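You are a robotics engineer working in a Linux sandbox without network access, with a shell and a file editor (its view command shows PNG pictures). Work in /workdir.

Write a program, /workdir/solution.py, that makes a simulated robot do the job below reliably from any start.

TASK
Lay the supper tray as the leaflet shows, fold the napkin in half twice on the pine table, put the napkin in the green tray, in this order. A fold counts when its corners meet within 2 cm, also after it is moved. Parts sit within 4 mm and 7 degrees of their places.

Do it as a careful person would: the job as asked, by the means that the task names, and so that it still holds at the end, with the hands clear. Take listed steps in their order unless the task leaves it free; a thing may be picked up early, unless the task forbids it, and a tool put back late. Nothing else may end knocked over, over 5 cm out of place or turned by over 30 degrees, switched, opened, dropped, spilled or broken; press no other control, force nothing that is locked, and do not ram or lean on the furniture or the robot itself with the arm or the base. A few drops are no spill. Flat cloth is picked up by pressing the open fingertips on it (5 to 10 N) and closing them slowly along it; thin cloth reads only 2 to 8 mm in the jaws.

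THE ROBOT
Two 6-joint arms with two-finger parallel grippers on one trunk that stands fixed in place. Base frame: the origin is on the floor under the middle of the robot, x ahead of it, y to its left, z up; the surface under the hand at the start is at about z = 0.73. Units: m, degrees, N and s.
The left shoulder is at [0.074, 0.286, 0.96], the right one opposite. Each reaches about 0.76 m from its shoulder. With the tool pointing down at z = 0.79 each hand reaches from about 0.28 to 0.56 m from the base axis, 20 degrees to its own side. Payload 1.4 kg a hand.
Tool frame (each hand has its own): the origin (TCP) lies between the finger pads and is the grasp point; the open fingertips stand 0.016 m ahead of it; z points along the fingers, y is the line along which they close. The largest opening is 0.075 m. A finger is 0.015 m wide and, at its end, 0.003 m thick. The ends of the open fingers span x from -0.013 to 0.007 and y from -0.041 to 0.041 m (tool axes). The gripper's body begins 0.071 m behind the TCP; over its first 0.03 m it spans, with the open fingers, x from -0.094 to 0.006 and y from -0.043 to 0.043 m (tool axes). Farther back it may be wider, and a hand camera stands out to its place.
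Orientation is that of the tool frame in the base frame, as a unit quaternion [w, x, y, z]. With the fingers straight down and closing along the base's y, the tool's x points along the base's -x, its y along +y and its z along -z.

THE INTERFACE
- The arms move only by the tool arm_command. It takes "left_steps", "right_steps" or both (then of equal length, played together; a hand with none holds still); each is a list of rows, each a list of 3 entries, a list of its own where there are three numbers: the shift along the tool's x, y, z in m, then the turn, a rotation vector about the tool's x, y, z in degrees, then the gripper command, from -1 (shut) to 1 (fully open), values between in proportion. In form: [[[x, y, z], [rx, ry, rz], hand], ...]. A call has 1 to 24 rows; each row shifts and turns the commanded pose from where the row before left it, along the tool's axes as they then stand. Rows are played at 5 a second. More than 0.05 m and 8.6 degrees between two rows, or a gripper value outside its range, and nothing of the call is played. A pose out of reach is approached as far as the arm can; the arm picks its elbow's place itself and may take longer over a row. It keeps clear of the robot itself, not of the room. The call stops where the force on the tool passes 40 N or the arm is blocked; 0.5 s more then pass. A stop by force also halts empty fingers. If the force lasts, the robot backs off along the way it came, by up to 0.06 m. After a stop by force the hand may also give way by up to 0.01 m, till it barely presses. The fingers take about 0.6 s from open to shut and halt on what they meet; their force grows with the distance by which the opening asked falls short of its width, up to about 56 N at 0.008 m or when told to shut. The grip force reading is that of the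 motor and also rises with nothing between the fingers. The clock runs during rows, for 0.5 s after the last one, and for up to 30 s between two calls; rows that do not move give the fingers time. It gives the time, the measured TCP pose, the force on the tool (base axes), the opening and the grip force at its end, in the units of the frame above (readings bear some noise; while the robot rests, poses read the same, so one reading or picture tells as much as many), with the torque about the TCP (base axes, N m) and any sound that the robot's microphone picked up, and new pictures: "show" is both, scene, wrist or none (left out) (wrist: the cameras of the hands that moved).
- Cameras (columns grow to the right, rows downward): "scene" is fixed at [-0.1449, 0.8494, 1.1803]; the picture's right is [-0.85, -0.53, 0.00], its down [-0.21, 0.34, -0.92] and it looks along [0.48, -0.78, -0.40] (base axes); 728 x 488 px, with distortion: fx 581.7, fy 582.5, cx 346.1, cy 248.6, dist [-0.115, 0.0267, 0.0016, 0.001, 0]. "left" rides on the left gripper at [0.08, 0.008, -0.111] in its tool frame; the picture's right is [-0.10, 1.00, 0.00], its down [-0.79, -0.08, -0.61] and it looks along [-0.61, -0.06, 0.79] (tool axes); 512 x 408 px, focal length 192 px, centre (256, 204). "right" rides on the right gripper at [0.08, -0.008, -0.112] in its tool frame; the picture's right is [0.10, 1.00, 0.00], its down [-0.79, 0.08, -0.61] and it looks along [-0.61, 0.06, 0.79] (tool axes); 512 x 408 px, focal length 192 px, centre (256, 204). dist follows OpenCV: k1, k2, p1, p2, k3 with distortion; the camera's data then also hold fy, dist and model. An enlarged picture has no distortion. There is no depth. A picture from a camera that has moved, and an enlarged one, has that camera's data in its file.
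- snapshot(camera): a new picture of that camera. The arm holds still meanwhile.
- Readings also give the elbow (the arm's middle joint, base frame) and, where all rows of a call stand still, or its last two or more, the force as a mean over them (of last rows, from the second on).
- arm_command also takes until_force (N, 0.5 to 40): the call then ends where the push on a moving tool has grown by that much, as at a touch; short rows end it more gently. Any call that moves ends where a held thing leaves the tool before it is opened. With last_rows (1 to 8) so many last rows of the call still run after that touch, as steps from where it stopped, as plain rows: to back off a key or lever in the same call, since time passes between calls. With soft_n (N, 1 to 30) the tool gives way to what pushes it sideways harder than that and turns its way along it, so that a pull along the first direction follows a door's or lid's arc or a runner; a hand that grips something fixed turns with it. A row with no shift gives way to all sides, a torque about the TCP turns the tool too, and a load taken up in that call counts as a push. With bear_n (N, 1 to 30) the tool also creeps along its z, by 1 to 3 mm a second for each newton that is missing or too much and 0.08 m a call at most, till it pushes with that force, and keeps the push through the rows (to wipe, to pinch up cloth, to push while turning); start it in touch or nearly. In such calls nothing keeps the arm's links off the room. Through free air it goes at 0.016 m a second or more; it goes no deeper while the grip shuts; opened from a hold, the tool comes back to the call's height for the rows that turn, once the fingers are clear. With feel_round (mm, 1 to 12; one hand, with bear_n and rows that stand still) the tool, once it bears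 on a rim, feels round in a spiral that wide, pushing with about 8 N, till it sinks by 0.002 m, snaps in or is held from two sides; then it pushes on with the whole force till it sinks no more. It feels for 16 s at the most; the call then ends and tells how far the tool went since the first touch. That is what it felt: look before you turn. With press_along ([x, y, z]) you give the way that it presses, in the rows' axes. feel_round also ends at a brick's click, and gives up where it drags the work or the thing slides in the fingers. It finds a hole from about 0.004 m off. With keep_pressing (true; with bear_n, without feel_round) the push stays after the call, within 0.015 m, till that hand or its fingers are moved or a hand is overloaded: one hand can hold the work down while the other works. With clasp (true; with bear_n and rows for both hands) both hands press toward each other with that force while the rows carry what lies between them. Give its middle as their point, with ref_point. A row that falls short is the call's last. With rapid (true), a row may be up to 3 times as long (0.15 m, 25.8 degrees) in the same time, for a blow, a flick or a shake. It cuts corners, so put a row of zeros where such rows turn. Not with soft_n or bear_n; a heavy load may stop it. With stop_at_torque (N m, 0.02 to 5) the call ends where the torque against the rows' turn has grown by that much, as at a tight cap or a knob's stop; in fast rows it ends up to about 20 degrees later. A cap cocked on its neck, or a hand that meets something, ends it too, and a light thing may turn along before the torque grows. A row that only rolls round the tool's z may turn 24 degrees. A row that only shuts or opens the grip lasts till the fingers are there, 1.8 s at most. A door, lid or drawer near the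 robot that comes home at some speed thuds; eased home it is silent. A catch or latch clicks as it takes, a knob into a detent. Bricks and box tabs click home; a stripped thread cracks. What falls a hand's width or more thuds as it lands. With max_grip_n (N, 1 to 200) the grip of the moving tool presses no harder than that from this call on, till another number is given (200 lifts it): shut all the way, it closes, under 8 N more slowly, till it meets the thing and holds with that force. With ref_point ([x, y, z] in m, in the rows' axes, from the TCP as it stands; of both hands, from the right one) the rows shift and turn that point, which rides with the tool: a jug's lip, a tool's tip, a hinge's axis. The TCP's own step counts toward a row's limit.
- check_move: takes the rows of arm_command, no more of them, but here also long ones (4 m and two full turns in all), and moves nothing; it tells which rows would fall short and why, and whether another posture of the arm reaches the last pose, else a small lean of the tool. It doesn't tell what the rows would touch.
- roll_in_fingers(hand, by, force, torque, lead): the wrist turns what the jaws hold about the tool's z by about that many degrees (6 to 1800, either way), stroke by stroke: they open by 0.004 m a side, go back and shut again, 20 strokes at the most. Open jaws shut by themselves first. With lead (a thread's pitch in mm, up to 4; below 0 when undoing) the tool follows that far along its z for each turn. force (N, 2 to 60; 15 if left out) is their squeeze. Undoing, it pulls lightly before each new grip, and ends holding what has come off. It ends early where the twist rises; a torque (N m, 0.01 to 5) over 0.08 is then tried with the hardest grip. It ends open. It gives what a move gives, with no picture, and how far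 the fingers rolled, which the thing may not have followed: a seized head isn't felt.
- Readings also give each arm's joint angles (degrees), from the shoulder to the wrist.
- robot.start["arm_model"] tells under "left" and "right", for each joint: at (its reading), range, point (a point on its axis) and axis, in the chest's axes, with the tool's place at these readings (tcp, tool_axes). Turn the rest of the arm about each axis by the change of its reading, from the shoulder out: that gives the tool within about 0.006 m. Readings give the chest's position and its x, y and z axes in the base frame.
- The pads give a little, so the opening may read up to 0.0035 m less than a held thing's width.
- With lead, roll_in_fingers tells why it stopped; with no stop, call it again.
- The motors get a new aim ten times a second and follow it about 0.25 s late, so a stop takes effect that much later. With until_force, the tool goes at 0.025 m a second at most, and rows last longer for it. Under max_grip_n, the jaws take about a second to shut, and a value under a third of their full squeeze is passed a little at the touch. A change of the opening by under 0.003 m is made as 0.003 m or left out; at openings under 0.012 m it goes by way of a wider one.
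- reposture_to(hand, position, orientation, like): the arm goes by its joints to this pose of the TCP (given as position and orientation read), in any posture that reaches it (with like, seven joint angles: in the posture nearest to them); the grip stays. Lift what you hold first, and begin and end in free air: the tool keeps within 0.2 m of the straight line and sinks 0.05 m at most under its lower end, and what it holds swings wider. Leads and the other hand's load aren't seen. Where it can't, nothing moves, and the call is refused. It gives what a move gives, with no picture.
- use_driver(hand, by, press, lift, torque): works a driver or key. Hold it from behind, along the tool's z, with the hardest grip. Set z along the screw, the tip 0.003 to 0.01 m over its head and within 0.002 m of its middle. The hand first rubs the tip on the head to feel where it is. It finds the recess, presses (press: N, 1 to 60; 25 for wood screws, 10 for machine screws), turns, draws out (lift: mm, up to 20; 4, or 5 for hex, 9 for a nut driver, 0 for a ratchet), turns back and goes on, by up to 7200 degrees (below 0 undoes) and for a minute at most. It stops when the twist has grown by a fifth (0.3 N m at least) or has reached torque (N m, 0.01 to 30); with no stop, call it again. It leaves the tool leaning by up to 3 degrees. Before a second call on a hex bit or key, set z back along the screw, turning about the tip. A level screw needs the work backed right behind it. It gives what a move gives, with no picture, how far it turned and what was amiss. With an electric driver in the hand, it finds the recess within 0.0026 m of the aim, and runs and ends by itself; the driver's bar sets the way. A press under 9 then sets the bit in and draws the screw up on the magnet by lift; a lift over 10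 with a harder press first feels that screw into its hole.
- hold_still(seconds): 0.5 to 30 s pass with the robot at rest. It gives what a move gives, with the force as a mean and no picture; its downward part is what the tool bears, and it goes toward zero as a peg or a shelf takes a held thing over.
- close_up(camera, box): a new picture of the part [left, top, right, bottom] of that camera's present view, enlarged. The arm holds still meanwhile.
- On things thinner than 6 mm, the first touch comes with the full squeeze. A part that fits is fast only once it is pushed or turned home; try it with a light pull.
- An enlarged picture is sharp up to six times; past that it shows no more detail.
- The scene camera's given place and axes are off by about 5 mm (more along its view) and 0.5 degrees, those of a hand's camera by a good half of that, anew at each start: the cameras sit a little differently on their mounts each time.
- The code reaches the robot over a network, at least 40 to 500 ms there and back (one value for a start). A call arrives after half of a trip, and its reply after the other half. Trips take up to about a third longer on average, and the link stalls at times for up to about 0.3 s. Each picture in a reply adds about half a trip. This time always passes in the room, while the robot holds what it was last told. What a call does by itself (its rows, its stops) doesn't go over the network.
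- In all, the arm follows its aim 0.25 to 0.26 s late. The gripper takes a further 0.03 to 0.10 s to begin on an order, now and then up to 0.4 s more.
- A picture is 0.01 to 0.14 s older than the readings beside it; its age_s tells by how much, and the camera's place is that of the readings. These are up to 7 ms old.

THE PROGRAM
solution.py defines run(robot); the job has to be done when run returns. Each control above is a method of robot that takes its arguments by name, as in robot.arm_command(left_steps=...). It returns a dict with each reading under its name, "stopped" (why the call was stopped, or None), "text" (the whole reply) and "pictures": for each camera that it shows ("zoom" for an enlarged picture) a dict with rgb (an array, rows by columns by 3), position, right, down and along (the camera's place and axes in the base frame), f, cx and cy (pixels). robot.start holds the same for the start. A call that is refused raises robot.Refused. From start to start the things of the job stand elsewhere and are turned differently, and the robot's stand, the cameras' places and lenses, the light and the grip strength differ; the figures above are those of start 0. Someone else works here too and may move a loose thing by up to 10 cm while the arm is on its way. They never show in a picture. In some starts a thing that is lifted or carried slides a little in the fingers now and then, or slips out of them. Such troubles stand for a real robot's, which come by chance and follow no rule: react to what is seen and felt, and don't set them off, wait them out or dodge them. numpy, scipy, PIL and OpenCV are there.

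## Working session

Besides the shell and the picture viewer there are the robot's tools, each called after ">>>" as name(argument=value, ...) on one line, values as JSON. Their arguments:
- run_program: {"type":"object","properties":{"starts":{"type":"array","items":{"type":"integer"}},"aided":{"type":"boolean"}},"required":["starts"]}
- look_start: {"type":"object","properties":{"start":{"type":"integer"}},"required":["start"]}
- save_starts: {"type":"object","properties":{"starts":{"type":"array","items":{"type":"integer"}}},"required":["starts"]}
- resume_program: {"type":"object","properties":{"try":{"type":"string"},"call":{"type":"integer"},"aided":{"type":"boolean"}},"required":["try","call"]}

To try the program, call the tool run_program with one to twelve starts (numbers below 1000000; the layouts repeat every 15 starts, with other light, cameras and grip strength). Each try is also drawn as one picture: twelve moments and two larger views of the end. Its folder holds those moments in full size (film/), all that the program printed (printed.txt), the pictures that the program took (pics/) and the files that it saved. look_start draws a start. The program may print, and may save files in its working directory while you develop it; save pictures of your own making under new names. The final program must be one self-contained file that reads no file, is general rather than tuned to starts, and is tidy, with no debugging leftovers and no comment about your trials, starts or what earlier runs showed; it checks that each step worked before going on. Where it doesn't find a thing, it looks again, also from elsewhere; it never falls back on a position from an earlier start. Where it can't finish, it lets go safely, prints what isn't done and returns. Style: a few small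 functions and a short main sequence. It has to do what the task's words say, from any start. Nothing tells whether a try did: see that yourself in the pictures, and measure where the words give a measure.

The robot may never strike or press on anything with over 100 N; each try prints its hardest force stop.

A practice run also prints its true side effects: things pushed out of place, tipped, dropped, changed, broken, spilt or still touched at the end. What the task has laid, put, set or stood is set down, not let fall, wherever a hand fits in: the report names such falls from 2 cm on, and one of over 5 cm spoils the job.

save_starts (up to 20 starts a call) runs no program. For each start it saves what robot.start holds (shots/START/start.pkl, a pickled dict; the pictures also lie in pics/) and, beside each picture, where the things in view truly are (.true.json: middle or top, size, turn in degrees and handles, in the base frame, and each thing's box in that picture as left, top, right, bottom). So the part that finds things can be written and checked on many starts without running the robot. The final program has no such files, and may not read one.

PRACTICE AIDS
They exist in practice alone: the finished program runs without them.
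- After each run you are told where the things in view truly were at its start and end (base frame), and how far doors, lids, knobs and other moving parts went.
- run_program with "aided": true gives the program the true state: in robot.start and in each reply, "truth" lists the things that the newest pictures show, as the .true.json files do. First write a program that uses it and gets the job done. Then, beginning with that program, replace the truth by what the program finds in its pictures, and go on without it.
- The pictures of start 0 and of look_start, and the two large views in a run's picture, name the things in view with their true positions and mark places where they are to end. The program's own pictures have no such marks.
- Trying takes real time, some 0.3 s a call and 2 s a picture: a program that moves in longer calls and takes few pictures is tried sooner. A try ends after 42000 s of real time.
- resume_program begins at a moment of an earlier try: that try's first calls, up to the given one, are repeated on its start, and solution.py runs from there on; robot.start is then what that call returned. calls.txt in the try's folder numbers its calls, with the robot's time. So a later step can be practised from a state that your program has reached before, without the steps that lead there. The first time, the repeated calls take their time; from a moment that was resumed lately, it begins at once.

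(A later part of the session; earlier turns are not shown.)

```bash
cd /workdir && ls && ls dev src runs && cat src/a_base.py
```

```text
dev
pics
runs
shots
solution.py
src
start0
dev:
cal1.pkl
cal1.py
cal2.py
cal3.pkl
cal3.py
cal4.py
cal5.py
col.py
e1.py
e2.py
e3.py
lib0.py
m1.jpg
m2.jpg
mont.py
o.txt
off.py
show.py
t.py
t2.py
tr.py

runs:
002_start8
003_start4
003_start5
004_start15
004_start23
004_start26
005_start13

src:
a_base.py
b_models.py
c_seeing.py
"""Lay the supper tray, fold the napkin twice and put it in the green tray.

The arms' readings are several degrees off, so each picture of a known thing
also refines a model of each arm's errors. All poses are 4 x 4 matrices in the
base frame, and are true poses unless they are called readings.
"""
import itertools
from collections import namedtuple

import cv2
import numpy as np
from scipy import ndimage
from scipy.spatial.transform import Rotation

TABLE = 0.73
HANDS = ("left", "right")
WIDE = 0.075    # largest opening of the jaws
TIP = 0.016     # how far the fingertips stand ahead of the TCP
UP = np.array([0.0, 0.0, 1.0])


class Failed(Exception):
    """A step of the job could not be done."""


# ---------------------------------------------------------------- geometry

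def unit(v):
    return v / np.maximum(np.linalg.norm(v, axis=-1, keepdims=True), 1e-12)


def turn(rotvec):
    return cv2.Rodrigues(np.array(rotvec, float))[0]


def turn_of(rotation):
    return Rotation.from_matrix(rotation).as_rotvec()


def pose(position=(0, 0, 0), rotation=np.eye(3)):
    result = np.eye(4)
    result[:3, :3], result[:3, 3] = rotation, position
    return result


def flat_pose(x, y, z=TABLE, yaw=0.0):
    return pose((x, y, z), turn(UP * np.radians(yaw)))


def yaw_of(direction):
    return np.degrees(np.arctan2(direction[1], direction[0]))


def lean_of(frame):
    return np.degrees(np.arccos(np.clip(frame[2, 2], -1, 1)))


def apply(frame, points):
    return np.asarray(points) @ frame[:3, :3].T + frame[:3, 3]


def shifted(frame, by):
    return pose(frame[:3, 3] + by, frame[:3, :3])


def difference(a, b):
    """The shift and the turn, in base axes, that lead from pose a to pose b."""
    return np.r_[b[:3, 3] - a[:3, 3], turn_of(b[:3, :3] @ a[:3, :3].T)]


def pointing(yaw, tilt=0.0):
    """Tool axes with level jaws, the fingers leaning from straight down toward yaw."""
    return Rotation.from_euler("ZY", [yaw, 180 - tilt], degrees=True).as_matrix()


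def circle(radius, count=48):
    angles = np.linspace(0, 2 * np.pi, count, endpoint=False)
    return radius * np.c_[np.cos(angles), np.sin(angles), np.zeros(count)]


class Chain:
    """Kinematics of one arm; joint angles are in radians."""

    def __init__(self, model, chest):
        self.used = [j for j, axis in enumerate(model["axis"]) if any(axis)]
        self.axes = unit(np.array(model["axis"])[self.used])
        self.points = np.array(model["point"])[self.used] + chest
        self.home = np.radians(model["at"])[self.used]
        self.limits = np.radians(model["range"])[self.used]
        self.tool = pose(model["tcp"] + chest, turn(turn_of(np.transpose(model["tool_axes"]))))

    def forward(self, joints):
        """The tool's pose and its Jacobian."""
        frame, axes, points = np.eye(4), [], []
        for axis, point, angle in zip(self.axes, self.points, joints - self.home):
            axes.append(frame[:3, :3] @ axis)
            points.append(apply(frame, point))
            rotation = turn(axis * angle)
            frame = frame @ pose(point - rotation @ point, rotation)
        frame = frame @ self.tool
        return frame, np.c_[np.cross(axes, frame[:3, 3] - points), axes].T

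    def inverse(self, target, joints):
        """Joint angles that come nearest to the target, and the distance left over."""
        for _ in range(25):
            frame, jacobian = self.forward(joints)
            error = difference(frame, target)
            if np.abs(error).max() < 2e-5:
                break
            step = jacobian.T @ np.linalg.solve(jacobian @ jacobian.T + 1e-5 * np.eye(6), error)
            joints = joints + step * min(1.0, 0.5 / np.abs(step).max())
            joints[2] = max(joints[2], 0.02)
        return joints, np.linalg.norm(error)


class Estimate:
    """A Kalman filter over named groups of unknowns."""

    def __init__(self):
        self.mean, self.cov, self.slots = np.zeros(0), np.zeros((0, 0)), {}

    def reset(self, name, mean, sigma):
        if name not in self.slots:
            self.slots[name] = len(self.mean) + np.arange(len(sigma))
            self.mean = np.pad(self.mean, (0, len(sigma)))
            self.cov = np.pad(self.cov, (0, len(sigma)))
        self.fade(name, 0.0, sigma)
        self.mean[self.slots[name]] = mean

    def fade(self, name, kept, sigma):
        """Keep only a share of a group, and add new uncertainty to it."""
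        slot = self.slots[name]
        self.mean[slot] *= kept
        self.cov[slot] *= kept
        self.cov[:, slot] *= kept
        self.cov[slot, slot] += np.square(sigma)

    def get(self, name, mean=None):
        return (self.mean if mean is None else mean)[self.slots[name]]

    def put(self, name, frame, sigma):
        self.reset(name, np.r_[frame[:3, 3], turn_of(frame[:3, :3])], sigma)

    def where(self, name, mean=None):
        values = self.get(name, mean)
        return pose(values[:3], turn(values[3:]))

    def solve(self, residuals, names, mean, outlier):
        """A robust Gauss-Newton step from mean; the result is not yet taken over."""
        errors = residuals(mean)
        jacobian = np.zeros((len(errors), len(mean)))
        for i in np.concatenate([self.slots[name] for name in names]):
            nudged = mean.copy()
            nudged[i] += 1e-6
            jacobian[:, i] = (residuals(nudged) - errors) / 1e-6
        prior, step = np.linalg.inv(self.cov), np.zeros(len(mean))
        for scale in outlier * np.array([4, 2, 1, 1, 1]):
            weighted = jacobian.T / (1 + ((errors + jacobian @ step) / scale) ** 2) ** 2
            cov = np.linalg.inv(prior + weighted @ jacobian)
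            step = cov @ (prior @ (self.mean - mean) - weighted @ errors)
        return mean + step, (cov + cov.T) / 2
```

```bash
cd /workdir && cat src/b_models.py src/c_seeing.py
```

```text
# ---------------------------------------------------------------- what things look like

# Points of an edge, with the level direction in which its colour falls off. Where the camera
# faces the wall under the edge, the outline lies lower by depth (nan: it is not used there).
Edge = namedtuple("Edge", "points outward depth colour")

CONTRAST = {
    "red": lambda r, g, b: r - 1.5 * g + 0.3 * b,
    "gold": lambda r, g, b: g - 0.6 * b,
    "green": lambda r, g, b: g - r,
    "blue": lambda r, g, b: b - r,
    "white": lambda r, g, b: np.minimum(r, b),
}


def round_edge(radius, z, colour, depth=0.0, centre=(0, 0), sense=1):
    return Edge(circle(radius) + [*centre, z], sense * circle(1.0), depth, colour)


def straight_edges(corners, z, colour, depth, trim):
    """The sides of an anticlockwise polygon, without its corners."""
    corners = np.c_[corners, np.full(len(corners), z)]
    edges = []
    for a, b in zip(corners, np.roll(corners, -1, axis=0)):
        along, count = unit(b - a), max(6, int(np.linalg.norm(b - a) / 0.008))
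        points = np.linspace(a + trim * along, b - trim * along, count)
        edges.append(Edge(points, np.tile(np.cross(along, UP), (count, 1)), depth, colour))
    return edges


def rectangle(x, y):
    return np.array([(x, y), (-x, y), (-x, -y), (x, -y)])


# The leaflet's layout, in the tray's frame: x away from the diner, y to the diner's left.
Vessel = namedtuple("Vessel", "radius height colour place ring")
VESSELS = {
    "rice bowl": Vessel(0.050, 0.055, "white", (0.022, 0.0775), 0.0285),
    "relish dish": Vessel(0.029, 0.027, "green", (0.030, -0.018), 0.0225),
    "tea cup": Vessel(0.027, 0.058, "blue", (0.030, -0.094), 0.0245),
}
STICK_PLACES = {"near chopstick": -0.0615, "far chopstick": -0.0505}
TRAY_HALF, TRAY_FLOOR, REST_TOP = (0.085, 0.1375), 0.004, 0.018
GREEN_HALF, GREEN_FLOOR, GREEN_RIM = 0.105, 0.005, 0.030
STAND_HALF, STAND_TOP = (0.035, 0.071), 0.013
STICK_HALF, STICK_THICK = 0.105, 0.007
NAPKIN = 0.322

STICK_OUTLINE = [(0.0025, STICK_HALF), (-0.0025, STICK_HALF), (-0.0035, -STICK_HALF), (0.0035, -STICK_HALF)]
EDGES = {
    "tray": straight_edges(rectangle(*TRAY_HALF), 0.011, "red", 0.009, 0.016)
    + [round_edge(v.ring + sense * 0.002, 0.008, "gold", np.nan, v.place, sense)
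       for v in VESSELS.values() for sense in (1, -1)],
    "green tray": straight_edges(rectangle(GREEN_HALF, GREEN_HALF), 0.029, "green", 0.026, 0.02),
    "rice bowl": [round_edge(0.0497, 0.0545, "white")],
    "relish dish": [round_edge(0.0287, 0.0265, "green")],
    "tea cup": [round_edge(0.0267, 0.0575, "blue", np.nan), round_edge(0.0235, 0.0575, "blue", sense=-1)],
    **{name: straight_edges(STICK_OUTLINE, 0.0025, "white", 0.005, 0.001) for name in STICK_PLACES},
}

# Convex pieces of the gripper in the tool's frame; a finger's y counts from its inner face.
FINGER = [
    [(0.006, 0, TIP), (0.006, 0.003, TIP), (-0.009, 0, TIP), (-0.009, 0.003, TIP),
     (0.006, 0, -0.056), (0.006, 0.022, -0.056), (-0.05, 0, -0.056), (-0.05, 0.022, -0.056)],
    [(-0.009, 0, TIP), (-0.094, 0, -0.05), (-0.094, 0.008, -0.056), (0, 0, -0.056), (0, 0.02, -0.056)],
]
PALM = list(itertools.product((-0.09, 0.006), (-0.05, 0.05), (-0.056, -0.1)))
FINGER_END = (0.005, 0.0012, 0.015)


def gripper_pieces(opening):
    return [(np.array(piece) + [0, opening / 2, 0]) * [1, side, 1]
            for piece in FINGER for side in (1, -1)] + [np.array(PALM)]


# ---------------------------------------------------------------- seeing

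class Arm:
    """One arm with the estimate of its errors."""

    # Joint offsets, shift of the base, shift of the tool, shift and turn of the camera.
    SIGMA = np.r_[np.radians([0.5, 1, 1, 4, 3, 4]), [0.02] * 3, [0.006] * 3, [0.003] * 3, [0.005] * 3]
    # What those leave unexplained; it changes as the joints move.
    SLACK = np.array([0.0012] * 3 + [0.004] * 3)

    def __init__(self, hand, start, estimate):
        self.hand, self.estimate, self.slack = hand, estimate, hand + " slack"
        self.chain = Chain(start["arm_model"][hand], np.array(start["chest position"]))
        self.joints = self.chain.home
        estimate.reset(hand, 0.0, self.SIGMA)
        estimate.reset(self.slack, 0.0, self.SLACK)
        self.read(start)
        self.aim, self.asked = self.reading, self.opening
        self.mount = np.linalg.inv(self.reading) @ camera_reading(start["pictures"][hand])
        self.anchor()

    def anchor(self):
        """Take in that the fingertips lie within some millimetres of their reading."""
        def residuals(mean):
            return (self.tool(mean=mean) - self.reading)[:3, 3] / 0.007
        self.estimate.mean, self.estimate.cov = self.estimate.solve(residuals, [self.hand], self.estimate.mean, 9)

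    def read(self, reply):
        w, x, y, z = reply[self.hand + "_orientation"]
        self.opening = reply[self.hand + "_opening"]
        self.force = np.array(reply.get(self.hand + "_mean force", reply[self.hand + "_force"]))
        self.follow(pose(reply[self.hand + "_position"], Rotation.from_quat([x, y, z, w]).as_matrix()))

    def follow(self, reading):
        joints = self.chain.inverse(reading, self.joints)[0]
        kept = np.exp(-np.linalg.norm(joints - self.joints))
        self.estimate.fade(self.slack, kept, self.SLACK * np.sqrt(1 - kept ** 2))
        self.reading, self.joints = reading, joints

    def tool(self, joints=None, mean=None):
        errors, slack = self.estimate.get(self.hand, mean), self.estimate.get(self.slack, mean)
        frame = self.chain.forward((self.joints if joints is None else joints) + errors[:6])[0]
        return pose(apply(frame, errors[9:12]) + errors[6:9] + slack[:3], turn(slack[3:]) @ frame[:3, :3])

    def camera_in_tool(self, mean=None):
        errors = self.estimate.get(self.hand, mean)
        return pose(self.mount[:3, 3] + errors[12:15], turn(errors[15:]) @ self.mount[:3, :3])

    def joints_for(self, target):
        """The joint readings at which the tool truly has this pose, and the distance left over."""
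        errors, slack = self.estimate.get(self.hand), self.estimate.get(self.slack)
        rotation = turn(-slack[3:]) @ target[:3, :3]
        position = target[:3, 3] - slack[:3] - errors[6:9] - rotation @ errors[9:12]
        joints, miss = self.chain.inverse(pose(position, rotation), self.chain.home)
        return joints - errors[:6], miss

    def reading_for(self, target):
        joints = self.joints_for(target)[0]
        return self.chain.forward(joints)[0] @ np.linalg.inv(self.tool(joints)) @ target

    def room(self, target):
        """Degrees left to the nearest joint limit, or to a stretched elbow; below 0 out of reach."""
        joints, miss = self.joints_for(target)
        low, high = self.chain.limits.T
        return -90.0 if miss > 1e-3 else np.degrees(min(*(joints - low), *(high - joints), joints[2] - 0.3))


def camera_reading(picture):
    axes = np.c_[picture["right"], picture["down"], picture["along"]]
    return pose(picture["position"], turn(turn_of(axes)))


class View:
    """A picture from a hand's camera. It is to be used before that hand moves on."""

    def __init__(self, arm, picture):
        arm.follow(camera_reading(picture) @ np.linalg.inv(arm.mount))
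        self.arm, self.f, self.centre = arm, picture["f"], np.array([picture["cx"], picture["cy"]]) - 0.5
        self.rgb = cv2.GaussianBlur(picture["rgb"].astype(np.float32), (0, 0), 0.7)

    def camera(self, mean=None):
        return self.arm.tool(mean=mean) @ self.arm.camera_in_tool(mean)

    def pixels(self, points, camera=None):
        local = apply(np.linalg.inv(self.camera() if camera is None else camera), points)
        return self.f * local[..., :2] / np.maximum(local[..., 2:], 1e-3) + self.centre

    def on_plane(self, pixels, z):
        camera = self.camera()
        rays = np.c_[(pixels - self.centre) / self.f, np.ones(len(pixels))] @ camera[:3, :3].T
        return camera[:3, 3] + rays * (z - camera[2, 3]) / np.minimum(rays[:, 2:], -1e-3)

    def open_pixels(self):
        """1 where the hand's own gripper doesn't hide the room."""
        mask = np.ones(self.rgb.shape[:2], np.float32)
        for piece in gripper_pieces(self.arm.opening):
            outline = cv2.convexHull(np.int32(self.pixels(piece, self.arm.camera_in_tool()).round()))
            cv2.fillConvexPoly(mask, outline, 0)
            cv2.polylines(mask, [outline], True, 0, int(self.f / 50))
        return mask

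    def colours(self):
        """Masks of the colours that tell the things apart."""
        r, g, b = np.moveaxis(np.log(self.rgb + 6), -1, 0)
        warm, tint = g - b, r - 1.45 * g + 0.45 * b
        lit = self.rgb.max(axis=2) > 35
        woody = lit & (np.abs(tint) < 0.13) & (warm > 0.25)
        wood = np.median(warm[woody]) if woody.mean() > 0.05 else 0.42
        return {
            "red": lit & (tint > 0.25),
            "brown": (tint > 0.14) & (warm > 0.1),
            "green": lit & (tint < -0.16) & (warm > -0.04),
            "blue": lit & (b - r > 0.15) & (warm < -0.08),
            "wood": woody & (warm > wood - 0.14),
            "white": (np.abs(tint) < 0.1) & (warm > -0.1) & (warm < wood - 0.2) & (self.rgb[..., 1] > 70),
        }


def sample(image, pixels):
    pixels = np.float32(np.clip(pixels, -9999, 9999))
    return cv2.remap(np.float32(image), pixels[..., 0], pixels[..., 1], cv2.INTER_LINEAR)


def find_edge(view, edge, frame, camera, reach, clear):
    """Search across an edge for its step in colour: its points in view, their pixels, normals, success."""
    eye = apply(np.linalg.inv(frame), camera[:3, 3])
    facing = np.sum((eye - edge.points) * edge.outward, axis=1) > 0
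    points = edge.points - np.outer(facing, UP) * np.nan_to_num(edge.depth)
    pixels = view.pixels(apply(frame, points), camera)
    along = unit(view.pixels(apply(frame, points + 1e-4 * np.cross(UP, edge.outward)), camera) - pixels)
    normals = along[:, ::-1] * [-1, 1]
    scale = view.f / np.linalg.norm(points - eye, axis=1)
    offsets = np.outer(np.maximum(reach * scale, 2.5), np.linspace(-1.25, 1.25, 51))
    lines = pixels[:, None] + offsets[..., None] * normals[:, None]
    profile = np.mean([sample(view.rgb, lines + aside * along[:, None]) for aside in (-1.5, 0, 1.5)], axis=0)
    spacing = np.median(offsets[:, 1] - offsets[:, 0])
    blur = max(1.0, 0.8 / spacing)
    drop = -ndimage.gaussian_filter1d(CONTRAST[edge.colour](*np.moveaxis(profile, -1, 0)), blur, order=1)
    drop *= 2.5 * blur / (profile.mean(axis=(1, 2))[:, None] + 20)
    best = 4 + np.argmax((drop * np.exp(-np.linspace(-1, 1, 51) ** 2))[:, 4:-4], axis=1)
    rows = np.arange(len(points))
    found = (drop[rows, best] > 0.04) & (best > 4) & (best < 46)
    free = sample(clear, lines) > 0.99
    seen = free[:, 20:31].all(axis=1) & ~(facing & np.isnan(edge.depth))
    found &= free[rows, best - 4] & free[rows, best + 4]
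    return [a[seen] for a in (points, lines[rows, best], normals / np.hypot(1, 0.0008 * scale)[:, None], found)]


def fit(view, name, reach=0.005, least=0.55):
    """Lay a thing's edges on the picture; if enough of them match, update its pose and the arm's errors."""
    estimate, clear = view.arm.estimate, view.open_pixels()
    mean = estimate.mean

    def residuals(values):
        expected = view.pixels(apply(estimate.where(name, values), points[found]), view.camera(values))
        return np.sum((expected - pixels[found]) * normals[found], axis=1)

    for width in [*np.geomspace(reach, 0.0015, 2 + int(reach / 0.004)), 0.0015]:
        parts = [find_edge(view, edge, estimate.where(name, mean), view.camera(mean), width, clear)
                 for edge in EDGES[name]]
        points, pixels, normals, found = map(np.concatenate, zip(*parts))
        if found.sum() < 12:
            return False
        mean, cov = estimate.solve(residuals, [view.arm.hand, view.arm.slack, name], mean, max(0.8, width / 0.003))
    matched = np.sum(np.abs(residuals(mean)) < 1.0)
    TRACE("fit", view, name, mean, points, pixels, found, matched, residuals(mean))  # DEV
    if matched < max(12, least * len(found)):
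        return False
    estimate.mean, estimate.cov = mean, cov
    return True


# The table seen from above, as a grid of cells.
CELL = 0.002
GRID = np.stack(np.meshgrid(np.arange(0.1, 0.9, CELL), np.arange(-0.7, 0.6, CELL), indexing="ij"), axis=-1)


def from_above(view, z=TABLE):
    """The colour masks laid on the level plane at z; under "seen", where the view reaches."""
    pixels = view.pixels(np.dstack([GRID, np.full(GRID.shape[:2], z)]))
    seen = sample(view.open_pixels(), pixels) > 0.99
    return {"seen": seen, **{name: seen & (sample(mask, pixels) > 0.5) for name, mask in view.colours().items()}}


def stencil(outlines, yaw, margin):
    """Grid masks of some convex outlines turned by yaw, and of a band round them."""
    size = int((np.linalg.norm(np.concatenate(outlines), axis=1).max() + margin) / CELL) + 2
    inside = np.zeros((2 * size + 1, 2 * size + 1), np.uint8)
    for outline in outlines:
        cells = outline[:, :2] @ flat_pose(0, 0, 0, yaw)[:2, :2].T / CELL + size
        cv2.fillConvexPoly(inside, np.int32(cells[:, ::-1].round()), 1)
    distance = cv2.distanceTransform(1 - inside, cv2.DIST_L2, 3) * CELL
    return np.float32(inside), np.float32((distance > 0.4 * margin) & (distance < margin))


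def best_match(mask, around, seen, outlines, yaws=(0,), margin=0.02):
    """Where the outlines are filled by one mask and surrounded by the other: (score, x, y, yaw)."""
    def share(image, kernel):
        total, visible = (cv2.filter2D(np.float32(a), -1, kernel, borderType=cv2.BORDER_CONSTANT)
                          for a in (image & seen, seen))
        return total / np.maximum(visible, 0.6 * kernel.sum())

    matches = []
    for yaw in yaws:
        inside, band = stencil(outlines, yaw, margin)
        score = share(mask, inside) * share(around, band)
        score = cv2.GaussianBlur(score, (0, 0), 2)
        cell = np.unravel_index(score.argmax(), score.shape)
        matches.append((score[cell], *GRID[cell], yaw))
    return max(matches)
```

```bash
cd /workdir && cat dev/lib0.py dev/off.py dev/t.py dev/show.py dev/mont.py dev/tr.py; cat dev/e2.py dev/e3.py
```

```text
import numpy as np, cv2, pickle, time
from scipy.spatial.transform import Rotation as Rot
DOWN=np.diag([-1.,1,-1])
def ori(yaw=0,tilt=0,roll=0):
    return Rot.from_euler('ZY',[yaw,-tilt],degrees=True).as_matrix()@DOWN@Rot.from_euler('z',roll,degrees=True).as_matrix()
def quat(q): return Rot.from_quat([q[1],q[2],q[3],q[0]]).as_matrix()
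def proj(c,p):
    d=np.array(p)-c['position']
    x,y,z=d@c['right'],d@c['down'],d@c['along']
    x=x/z;y=y/z
    if 'dist' in c:
        k1,k2,p1,p2,k3=c['dist'];r=x*x+y*y;s=1+k1*r+k2*r*r
        x,y=x*s+2*p1*x*y+p2*(r+2*x*x),y*s+p1*(r+2*y*y)+2*p2*x*y
    return np.stack([c['f']*x+c['cx'],c.get('fy',c['f'])*y+c['cy']],-1)
class Rec:
    def __init__(s,robot):
        s.r=robot; s.start=robot.start; s.Refused=robot.Refused; s.log=[('start',{},robot.start)]; s.last=dict(robot.start)
    def __getattr__(s,n):
        def f(**k):
            r=getattr(s.r,n)(**k); s.log.append((n,k,r)); s.last.update(r); return r
        return f
    def save(s): pickle.dump(s.log,open('log.pkl','wb'))
class Mover:
    def __init__(s,robot):
        s.r=robot; s.cmd={h:s.pose(h) for h in('left','right')}; s.g={h:min(1,robot.start[h+'_opening']/0.0375-1) for h in('left','right')}
    def pose(s,h): return np.array(s.r.last[h+'_position']),quat(s.r.last[h+'_orientation'])
    def go(s,step=0.03,turn=7,n=1,rest=1,verbose=True,**kw):
        T={h:kw.pop(h) for h in('left','right') if h in kw}
        for h,t in T.items():
            p,R=s.cmd[h]
            n=max(n,int(np.ceil(np.linalg.norm(t[0]-p)/step)),int(np.ceil(np.degrees(Rot.from_matrix(R.T@t[1]).magnitude())/turn)))
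        rows={}
        for h,t in T.items():
            p,R=s.cmd[h]; rv=Rot.from_matrix(R.T@t[1]).as_rotvec()/n; d=(t[0]-p)/n; g=t[2] if len(t)>2 else s.g[h]
            rr=[]
            for i in range(n):
                rr.append([(R.T@d).tolist(),np.degrees(rv).tolist(),float(s.g[h]+(g-s.g[h])*(i+1)/n)]); R=R@Rot.from_rotvec(rv).as_matrix()
            rows[h]=rr+[[[0,0,0],[0,0,0],float(g)]]*rest; s.cmd[h]=(np.array(t[0],float),t[1]); s.g[h]=g
        N=n+rest
        for i in range(0,N,24):
            k=dict(kw)
            if i+24<N: k.pop('show',None)
            r=s.r.arm_command(**{h+'_steps':v[i:i+24] for h,v in rows.items()},**k)
            if r['stopped']: print('STOP',r['stopped']); break
        if verbose:
          for h in T:
            p,R=s.pose(h)
            print('%d t=%.1f'%(len(s.r.log)-1,r['t']),h[0],np.round(s.cmd[h][0],3),'err',np.round((p-s.cmd[h][0])*1000,1),np.round(Rot.from_matrix(R@s.cmd[h][1].T).as_rotvec(degrees=True),1),'F',r[h+'_force'],'o',r[h+'_opening'],r[h+'_grip_force'])
        return r
def run(robot):
    rec=Rec(robot); t0=time.time()
    try: main(rec,Mover(rec))
    finally: rec.save(); print('wall',time.time()-t0)
"""offline helpers: exec the sources, draw fits"""
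import glob,pickle,sys,time,json
from mont import mont
SHOWN=[];VERB=[True]
def TRACE(kind,*a):
    if kind=='fit':
        view,name,mean,points,pixels,found,matched,res=a
        TRACE.last=(name,len(found),int(found.sum()),int(matched),round(float(np.median(abs(res))),2))
        if VERB[0]: print('   fit',*TRACE.last)
        if not hasattr(view,'im'): view.im=cv2.resize(np.uint8(view.rgb[...,::-1]),None,fx=2,fy=2,interpolation=cv2.INTER_CUBIC); SHOWN.append(view.im)
        u=view.pixels(apply(view.arm.estimate.where(name,mean),points),view.camera(mean))
        for p,q,f in zip(u,pixels,found):
            cv2.circle(view.im,tuple(np.int32(p*2+1).tolist()),2,(255,255,0) if f else (255,0,255),-1)
            if f: cv2.circle(view.im,tuple(np.int32(q*2+1).tolist()),1,(0,0,255),-1)
    elif VERB[0]: print('  ',kind,*a)
for f in sorted(glob.glob('/workdir/src/*.py')): exec(compile(open(f).read(),f,'exec'))
np.set_printoptions(linewidth=200,suppress=True,precision=4)
A=np.array
def load(run):
    log=pickle.load(open('/workdir/runs/'+run+'/log.pkl','rb'))
    for l in log:
        for p in (l[2].get('pictures') or {}).values():
            if p['rgb'].ndim==1: p['rgb']=cv2.imdecode(p['rgb'],1)
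    return log
def arm_str(a):
    e=a.estimate.get(a.hand); return ' '.join(str(np.round(v,1)) for v in(np.degrees(e[:6]),e[6:9]*1e3,e[9:12]*1e3,e[12:15]*1e3,np.degrees(e[15:])))
from off import *
VERB[0]=False
for run in ('003_start4','003_start5'):
    log=load(run); s=log[0][2]; est=Estimate(); arms={h:Arm(h,s,est) for h in HANDS}
    for i,(n,k,r) in enumerate(log):
        for h in('right','left'):
            if h in r.get('pictures',{}):
                a=arms[h]; a.read(r); v=View(a,r['pictures'][h]); before=a.tool(); t0=time.time(); o=[]
                for name,col,half,z in(('tray','red',TRAY_HALF,.008),('green tray','green',(.105,.105),.02))[::1 if h=='right' else -1]:
                    reach=.012 if i<26 else .006
                    if name not in est.slots:
                        if (name=='tray')!=(h=='right'): continue
                        m=from_above(v,TABLE+z); sc,x,y,yaw=best_match(m[col],~m[col],m['seen'],[rectangle(*half)],range(-40,45,8))
                        print(name,sc,x,y,yaw); est.put(name,flat_pose(x,y,TABLE,yaw),[.05,.05,1e-4,1e-4,1e-4,.2]); reach=.025
                    TRACE.last=None; ok=fit(v,name,reach); o.append((ok,TRACE.last and TRACE.last[1:]))
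                d=difference(before,a.tool())
                if i<32 or i>44: print(i,h[0],np.round(d[:3]*1e3,1),np.round(np.degrees(d[3:]),1),o,round(time.time()-t0,1))
    for h in HANDS: print(arm_str(arms[h]))
    print(est.get('tray'),est.get('green tray'))
import sys,pickle,cv2
from mont import mont
# show.py run cols scale idx...   (idx = call numbers, or a:b range)
log=pickle.load(open('runs/'+sys.argv[1]+'/log.pkl','rb')); ims=[];lab=[]
idx=[]
for a in sys.argv[4:]: idx+=list(range(*map(int,a.split(':')))) if ':' in a else [int(a)]
for i in idx:
    if i>=len(log): break
    for c,p in (log[i][2].get('pictures') or {}).items():
        im=p['rgb']
        if im.ndim==1: im=cv2.imdecode(im,1)
        im=im[...,::-1]
        if im.shape[1]>512: im=cv2.resize(im,None,fx=512/im.shape[1],fy=512/im.shape[1],interpolation=cv2.INTER_AREA)
        ims.append(im);lab.append(f'{i}{c[0]}')
cv2.imwrite('dev/m1.jpg',mont(ims,int(sys.argv[2]),float(sys.argv[3]),lab))
import sys,cv2,numpy as np
def mont(ims,cols,scale=1.0,labels=None):
    h=max(i.shape[0] for i in ims);w=max(i.shape[1] for i in ims)
    rows=(len(ims)+cols-1)//cols
    o=np.zeros((rows*h,cols*w,3),np.uint8)
    for k,i in enumerate(ims):
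        if i.ndim==2:i=np.dstack([i]*3)
        i=i.copy()
        if labels: cv2.putText(i,str(labels[k]),(5,25),0,0.8,(0,255,255),2)
        o[k//cols*h:k//cols*h+i.shape[0],k%cols*w:k%cols*w+i.shape[1]]=i
    return cv2.resize(o,None,fx=scale,fy=scale,interpolation=cv2.INTER_AREA if scale<1 else cv2.INTER_CUBIC)
if __name__=='__main__':
    out,cols,scale=sys.argv[1:4]
    fs=sys.argv[4:]
    cv2.imwrite(out,mont([cv2.imread(f) for f in fs],int(cols),float(scale),[f[-22:] for f in fs]))
import json,sys,pickle,numpy as np
for s in map(int,sys.argv[1:]):
    th={}
    for c in ('scene','right','left'):
        for t in json.load(open(f'shots/{s}/pics/000_{c}.true.json'))['things']:
            th[(t['name'],tuple(t.get('centre',t.get('top'))))]=t
    d=pickle.load(open(f'shots/{s}/start.pkl','rb'))
    print('---',s,d['left_position'],d['right_position'],d['chest position'],'cam',d['pictures']['scene']['position'],d['pictures']['scene']['f'],d['pictures']['left']['f'],d['pictures']['right']['f'],d['pictures']['left']['rgb'].shape)
    for (n,c),t in sorted(th.items()):
        print('  ',n,c,{k:v for k,v in t.items() if k not in('name','centre','top','box','own_corners','foot_top_z')})
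import sys
def main(r,m):
    sys.stdout=open('out.txt','w',buffering=1)
    A=np.array; H=('left','right')
    def nap():
        t=[t for t in r.last['truth'] if t['name']=='napkin']
        if t: print('  napkin',t[0]['own_corners'],t[0]['top_z'],t[0]['lies_open']); return A(t[0]['own_corners'])
    sc=r.start['pictures']['scene']
    def zoom(p,w):
        u=proj(sc,p); h=w*sc['f']/np.linalg.norm(p-sc['position'])
        r.close_up(camera='scene',box=[int(u[0]-h),int(u[1]-h*.67),int(u[0]+h),int(u[1]+h*.67)]); nap()
    def tips():
        r.close_up(camera='left',box=[176,120,336,248])
    C=nap(); ce=C.mean(0)
    lay=int(round(ce[0]*100)); yaw={53:90,49:0,46:45}[lay]
    pick=lambda sx,sy:C[np.argmax((C-ce)@A([sx,sy,0]))]
    near={'left':pick(-1,1),'right':pick(-1,-1)}; far={'left':pick(1,1),'right':pick(1,-1)}; sg={'left':1,'right':-1}
    R={h:ori(-sg[h]*yaw) for h in H}
    P={h:near[h]+A([.025,-sg[h]*.025,0]) for h in H}
    g=.04/.0375-1
    m.go(**{h:(P[h]+[0,0,.1],R[h],g) for h in H})
    m.go(**{h:(P[h]+[0,0,.032],R[h],g) for h in H},step=.015); tips()
    z=lambda g:[[0,0,0],[0,0,0],float(g)]
    x=r.arm_command(left_steps=[z(g)]*12,right_steps=[z(g)]*12,bear_n=6); print(x['text']); tips()
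    rows=[z(g)]*4+[z(v) for v in np.linspace(g,-1,10)]+[z(-1)]*2
    x=r.arm_command(left_steps=rows,right_steps=rows,bear_n=6); print(x['text']); tips(); zoom(P['left'],.08)
    for h in H: m.cmd[h]=m.pose(h); m.g[h]=-1
    m.go(**{h:(P[h]+[.02,0,.07],R[h]) for h in H},step=.01); tips(); zoom(P['left']+[0,0,.04],.12)
    for h in H: m.cmd[h]=m.pose(h)
    m.go(**{h:(P[h]+[.03,0,.22],R[h]) for h in H},step=.015); zoom(ce+[-.1,0,.08],.3)
    m.go(**{h:(P[h]+[-.01,0,.19],R[h]) for h in H},step=.015); zoom(ce+[-.1,0,.08],.3)
    C=nap(); low=C[C[:,2]<.76]; far={'left':low[np.argmax(low[:,1])],'right':low[np.argmin(low[:,1])]}
    Q={h:far[h]+A([-.02,-sg[h]*.025,0]) for h in H}
    R2={h:ori(0,20)@DOWN.T@R[h] for h in H}
    m.go(**{h:(Q[h]+[-.14,0,.16],R[h]) for h in H},step=.015)
    m.go(**{h:(Q[h]+[-.06,0,.10],R2[h]) for h in H},step=.015); zoom(ce+[0,0,.05],.25)
    m.go(**{h:(Q[h]+[0,0,.035],R2[h]) for h in H},step=.015); zoom(ce+[.05,0,.02],.25); tips()
    m.go(**{h:(Q[h]+[0,0,.035],R2[h],g) for h in H},n=4); tips()
    m.go(**{h:(Q[h]+[-.02,0,.13],R2[h],g) for h in H},step=.015); zoom(ce+[.05,0,.0],.22)
    m.go(**{h:(Q[h]+[-.1,0,.16],ori(0,0),1) for h in H},show='wrist'); nap()
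import sys
def main(r,m):
    sys.stdout=open('out.txt','w',buffering=1)
    A=np.array
    T={t['name']:A(t['centre']) for t in r.start['truth'] if 'centre' in t}
    sc=r.start['pictures']['scene']
    def zoom(p,w,cam='scene',c=sc):
        u=proj(c,p); h=w*c['f']/((p-c['position'])@c['along']); H,W=c['rgb'].shape[:2]
        r.close_up(camera=cam,box=[int(max(0,u[0]-h)),int(max(0,u[1]-h*.67)),int(min(W,u[0]+h)),int(min(H,u[1]+h*.67))])
    m.go(left=(A([.33,.33,.88]),ori(0,0)),right=(A([.31,-.3,.95]),ori(0,0)),show='both')
    zoom(T['rice bowl'],.12); zoom((T['tea cup']+T['relish dish'])/2,.13); zoom(T['supper tray'],.12)
    zoom(A([.35,.33,.97]),.2)
    m.go(left=(A([.33,.33,.88]),ori(-90,0))); zoom(A([.33,.33,.97]),.2)
    for g in(1,0,-1):
        m.go(left=(A([.33,.2,.85]),ori(0,0),g),right=(A([.33,-.1,.85]),ori(0,0),g),show='wrist')
        for h in('left','right'): r.close_up(camera=h,box=[176,120,336,248])
    tr=T['supper tray']
    for p,o,tg in ((tr+[-.03,.0,.085],ori(0,0),[(tr+[-.05,.06,.01],.045),(tr+[-.05,-.06,.01],.045),(tr,.17)]),(tr+[-.04,-.04,.07],ori(80,20),[(tr+[-.05,.06,.01],.045),(tr+[-.05,-.06,.01],.045)]),
        (T['chopstick stand']+[.03,0,.11],ori(20,0),[(T['chopstick stand'],.14)]),
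        (A([.5,-.25,.9]),ori(10,0),[(T[n],.08) for n in('rice bowl','relish dish','tea cup')]),
        (A([.42,-.3,.86]),ori(70,0),[(T[n],.08) for n in('rice bowl','relish dish')])):
        x=m.go(right=(p,o,1),show='wrist')
        for q,w in tg:
            try: zoom(q,w,'right',x['pictures']['right'])
            except r.Refused as e: print(e)
```

View /workdir/start0/pics/000_scene.png

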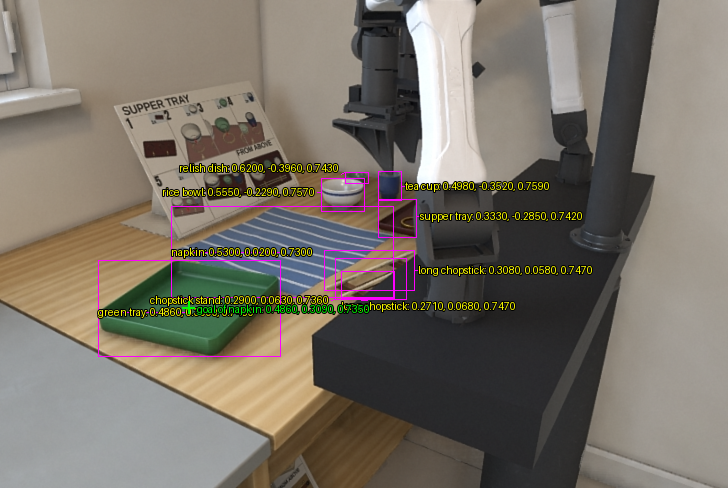

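```bash
cd /workdir && python3 dev/show.py 005_start13 4 0.7 8:17 && ls runs/005_start13 runs/004_start15 && cat runs/004_start15/out.txt | cut -c1-400 | head -40
```

```text
runs/004_start15:
calls.txt
film
film.png
log.pkl
out.txt
pics
printed.txt
solution.py

runs/005_start13:
calls.txt
film
film.png
log.pkl
out.txt
pics
printed.txt
solution.py
  napkin [[0.693, -0.151, 0.731], [0.698, 0.172, 0.731], [0.376, 0.184, 0.731], [0.37, -0.138, 0.731]] 0.733 1.0
1 t=3.5 l [0.401 0.159 0.831] err [ 0.3 -1.4  2. ] [-0.1 -0.2  0.2] F [1.2, -0.1, 0.2] o 0.0399 0.2
1 t=3.5 r [ 0.395 -0.113  0.831] err [ 1.4 -2.   2.7] [ 0.1 -0.2 -0.4] F [0.2, 0.2, 1.1] o 0.0395 0.1
2 t=5.6 l [0.401 0.159 0.763] err [-0.1 -1.2  2.7] [-0.1 -0.2  0.2] F [0.3, -0.5, 0.5] o 0.0399 0.0
2 t=5.6 r [ 0.395 -0.113  0.763] err [ 1.  -0.6  3.6] [ 0.1 -0.1 -0.2] F [-0.6, -0.4, 1.2] o 0.0395 0.2
t: 9.3
left_position: [0.4015, 0.1579, 0.7469]
left_orientation: [0.002, 0.706, 0.708, 0.001]
left_force: [-0.8, -0.6, 6.8]
left_mean force: [-0.85, 0.2, 3.53]
left_wrist_torque: [0.01, 0.17, -0.02]
left_opening: 0.0399
left_grip_force: 0.0
left_joint angles: [28.6, 42.6, 0.0, 102.7, 34.4, 90.1, -61.2]
left_elbow: [0.234, 0.2051, 1.1541]
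right_position: [0.3966, -0.1132, 0.7485]
right_orientation: [0.001, -0.706, 0.708, 0.0]
right_force: [-1.1, -1.0, 6.9]
right_mean force: [-0.42, -0.42, 3.49]
right_wrist_torque: [0.03, 0.13, -0.02]
right_opening: 0.0395
right_grip_force: 0.1
right_joint angles: [34.5, 45.7, 0.0, 96.1, 38.0, 90.0, -55.3]
right_elbow: [0.2321, -0.1821, 1.1438]
left joints allow a turn about the tool's z of: [50.0, -190.0]
right joints allow a turn about the tool's z of: [180.0, -60.0]
chest position: [-0.0002, -0.0001, 0.96]
chest axes: [[1.0, 0.0, 0.0002], [0.0, 1.0, 0.0], [-0.0002, 0.0, 1.0]]
t: 29.2
left_position: [0.4032, 0.1585, 0.7462]
left_orientation: [0.002, 0.705, 0.709, 0.006]
left_force: [-1.5, 0.2, 7.9]
left_mean force: [-1.48, -0.17, 7.36]
left_wrist_torque: [-0.01, 0.02, 0.01]
left_opening: 0.0
left_grip_force: 43.5
left_joint angles: [28.6, 42.9, 0.0, 102.4, 34.3, 90.6, -61.1]
left_elbow: [0.2349, 0.204, 1.1529]
right_position: [0.4004, -0.1133, 0.7479]
right_orientation: [0.004, -0.706, 0.708, -0.01]
```

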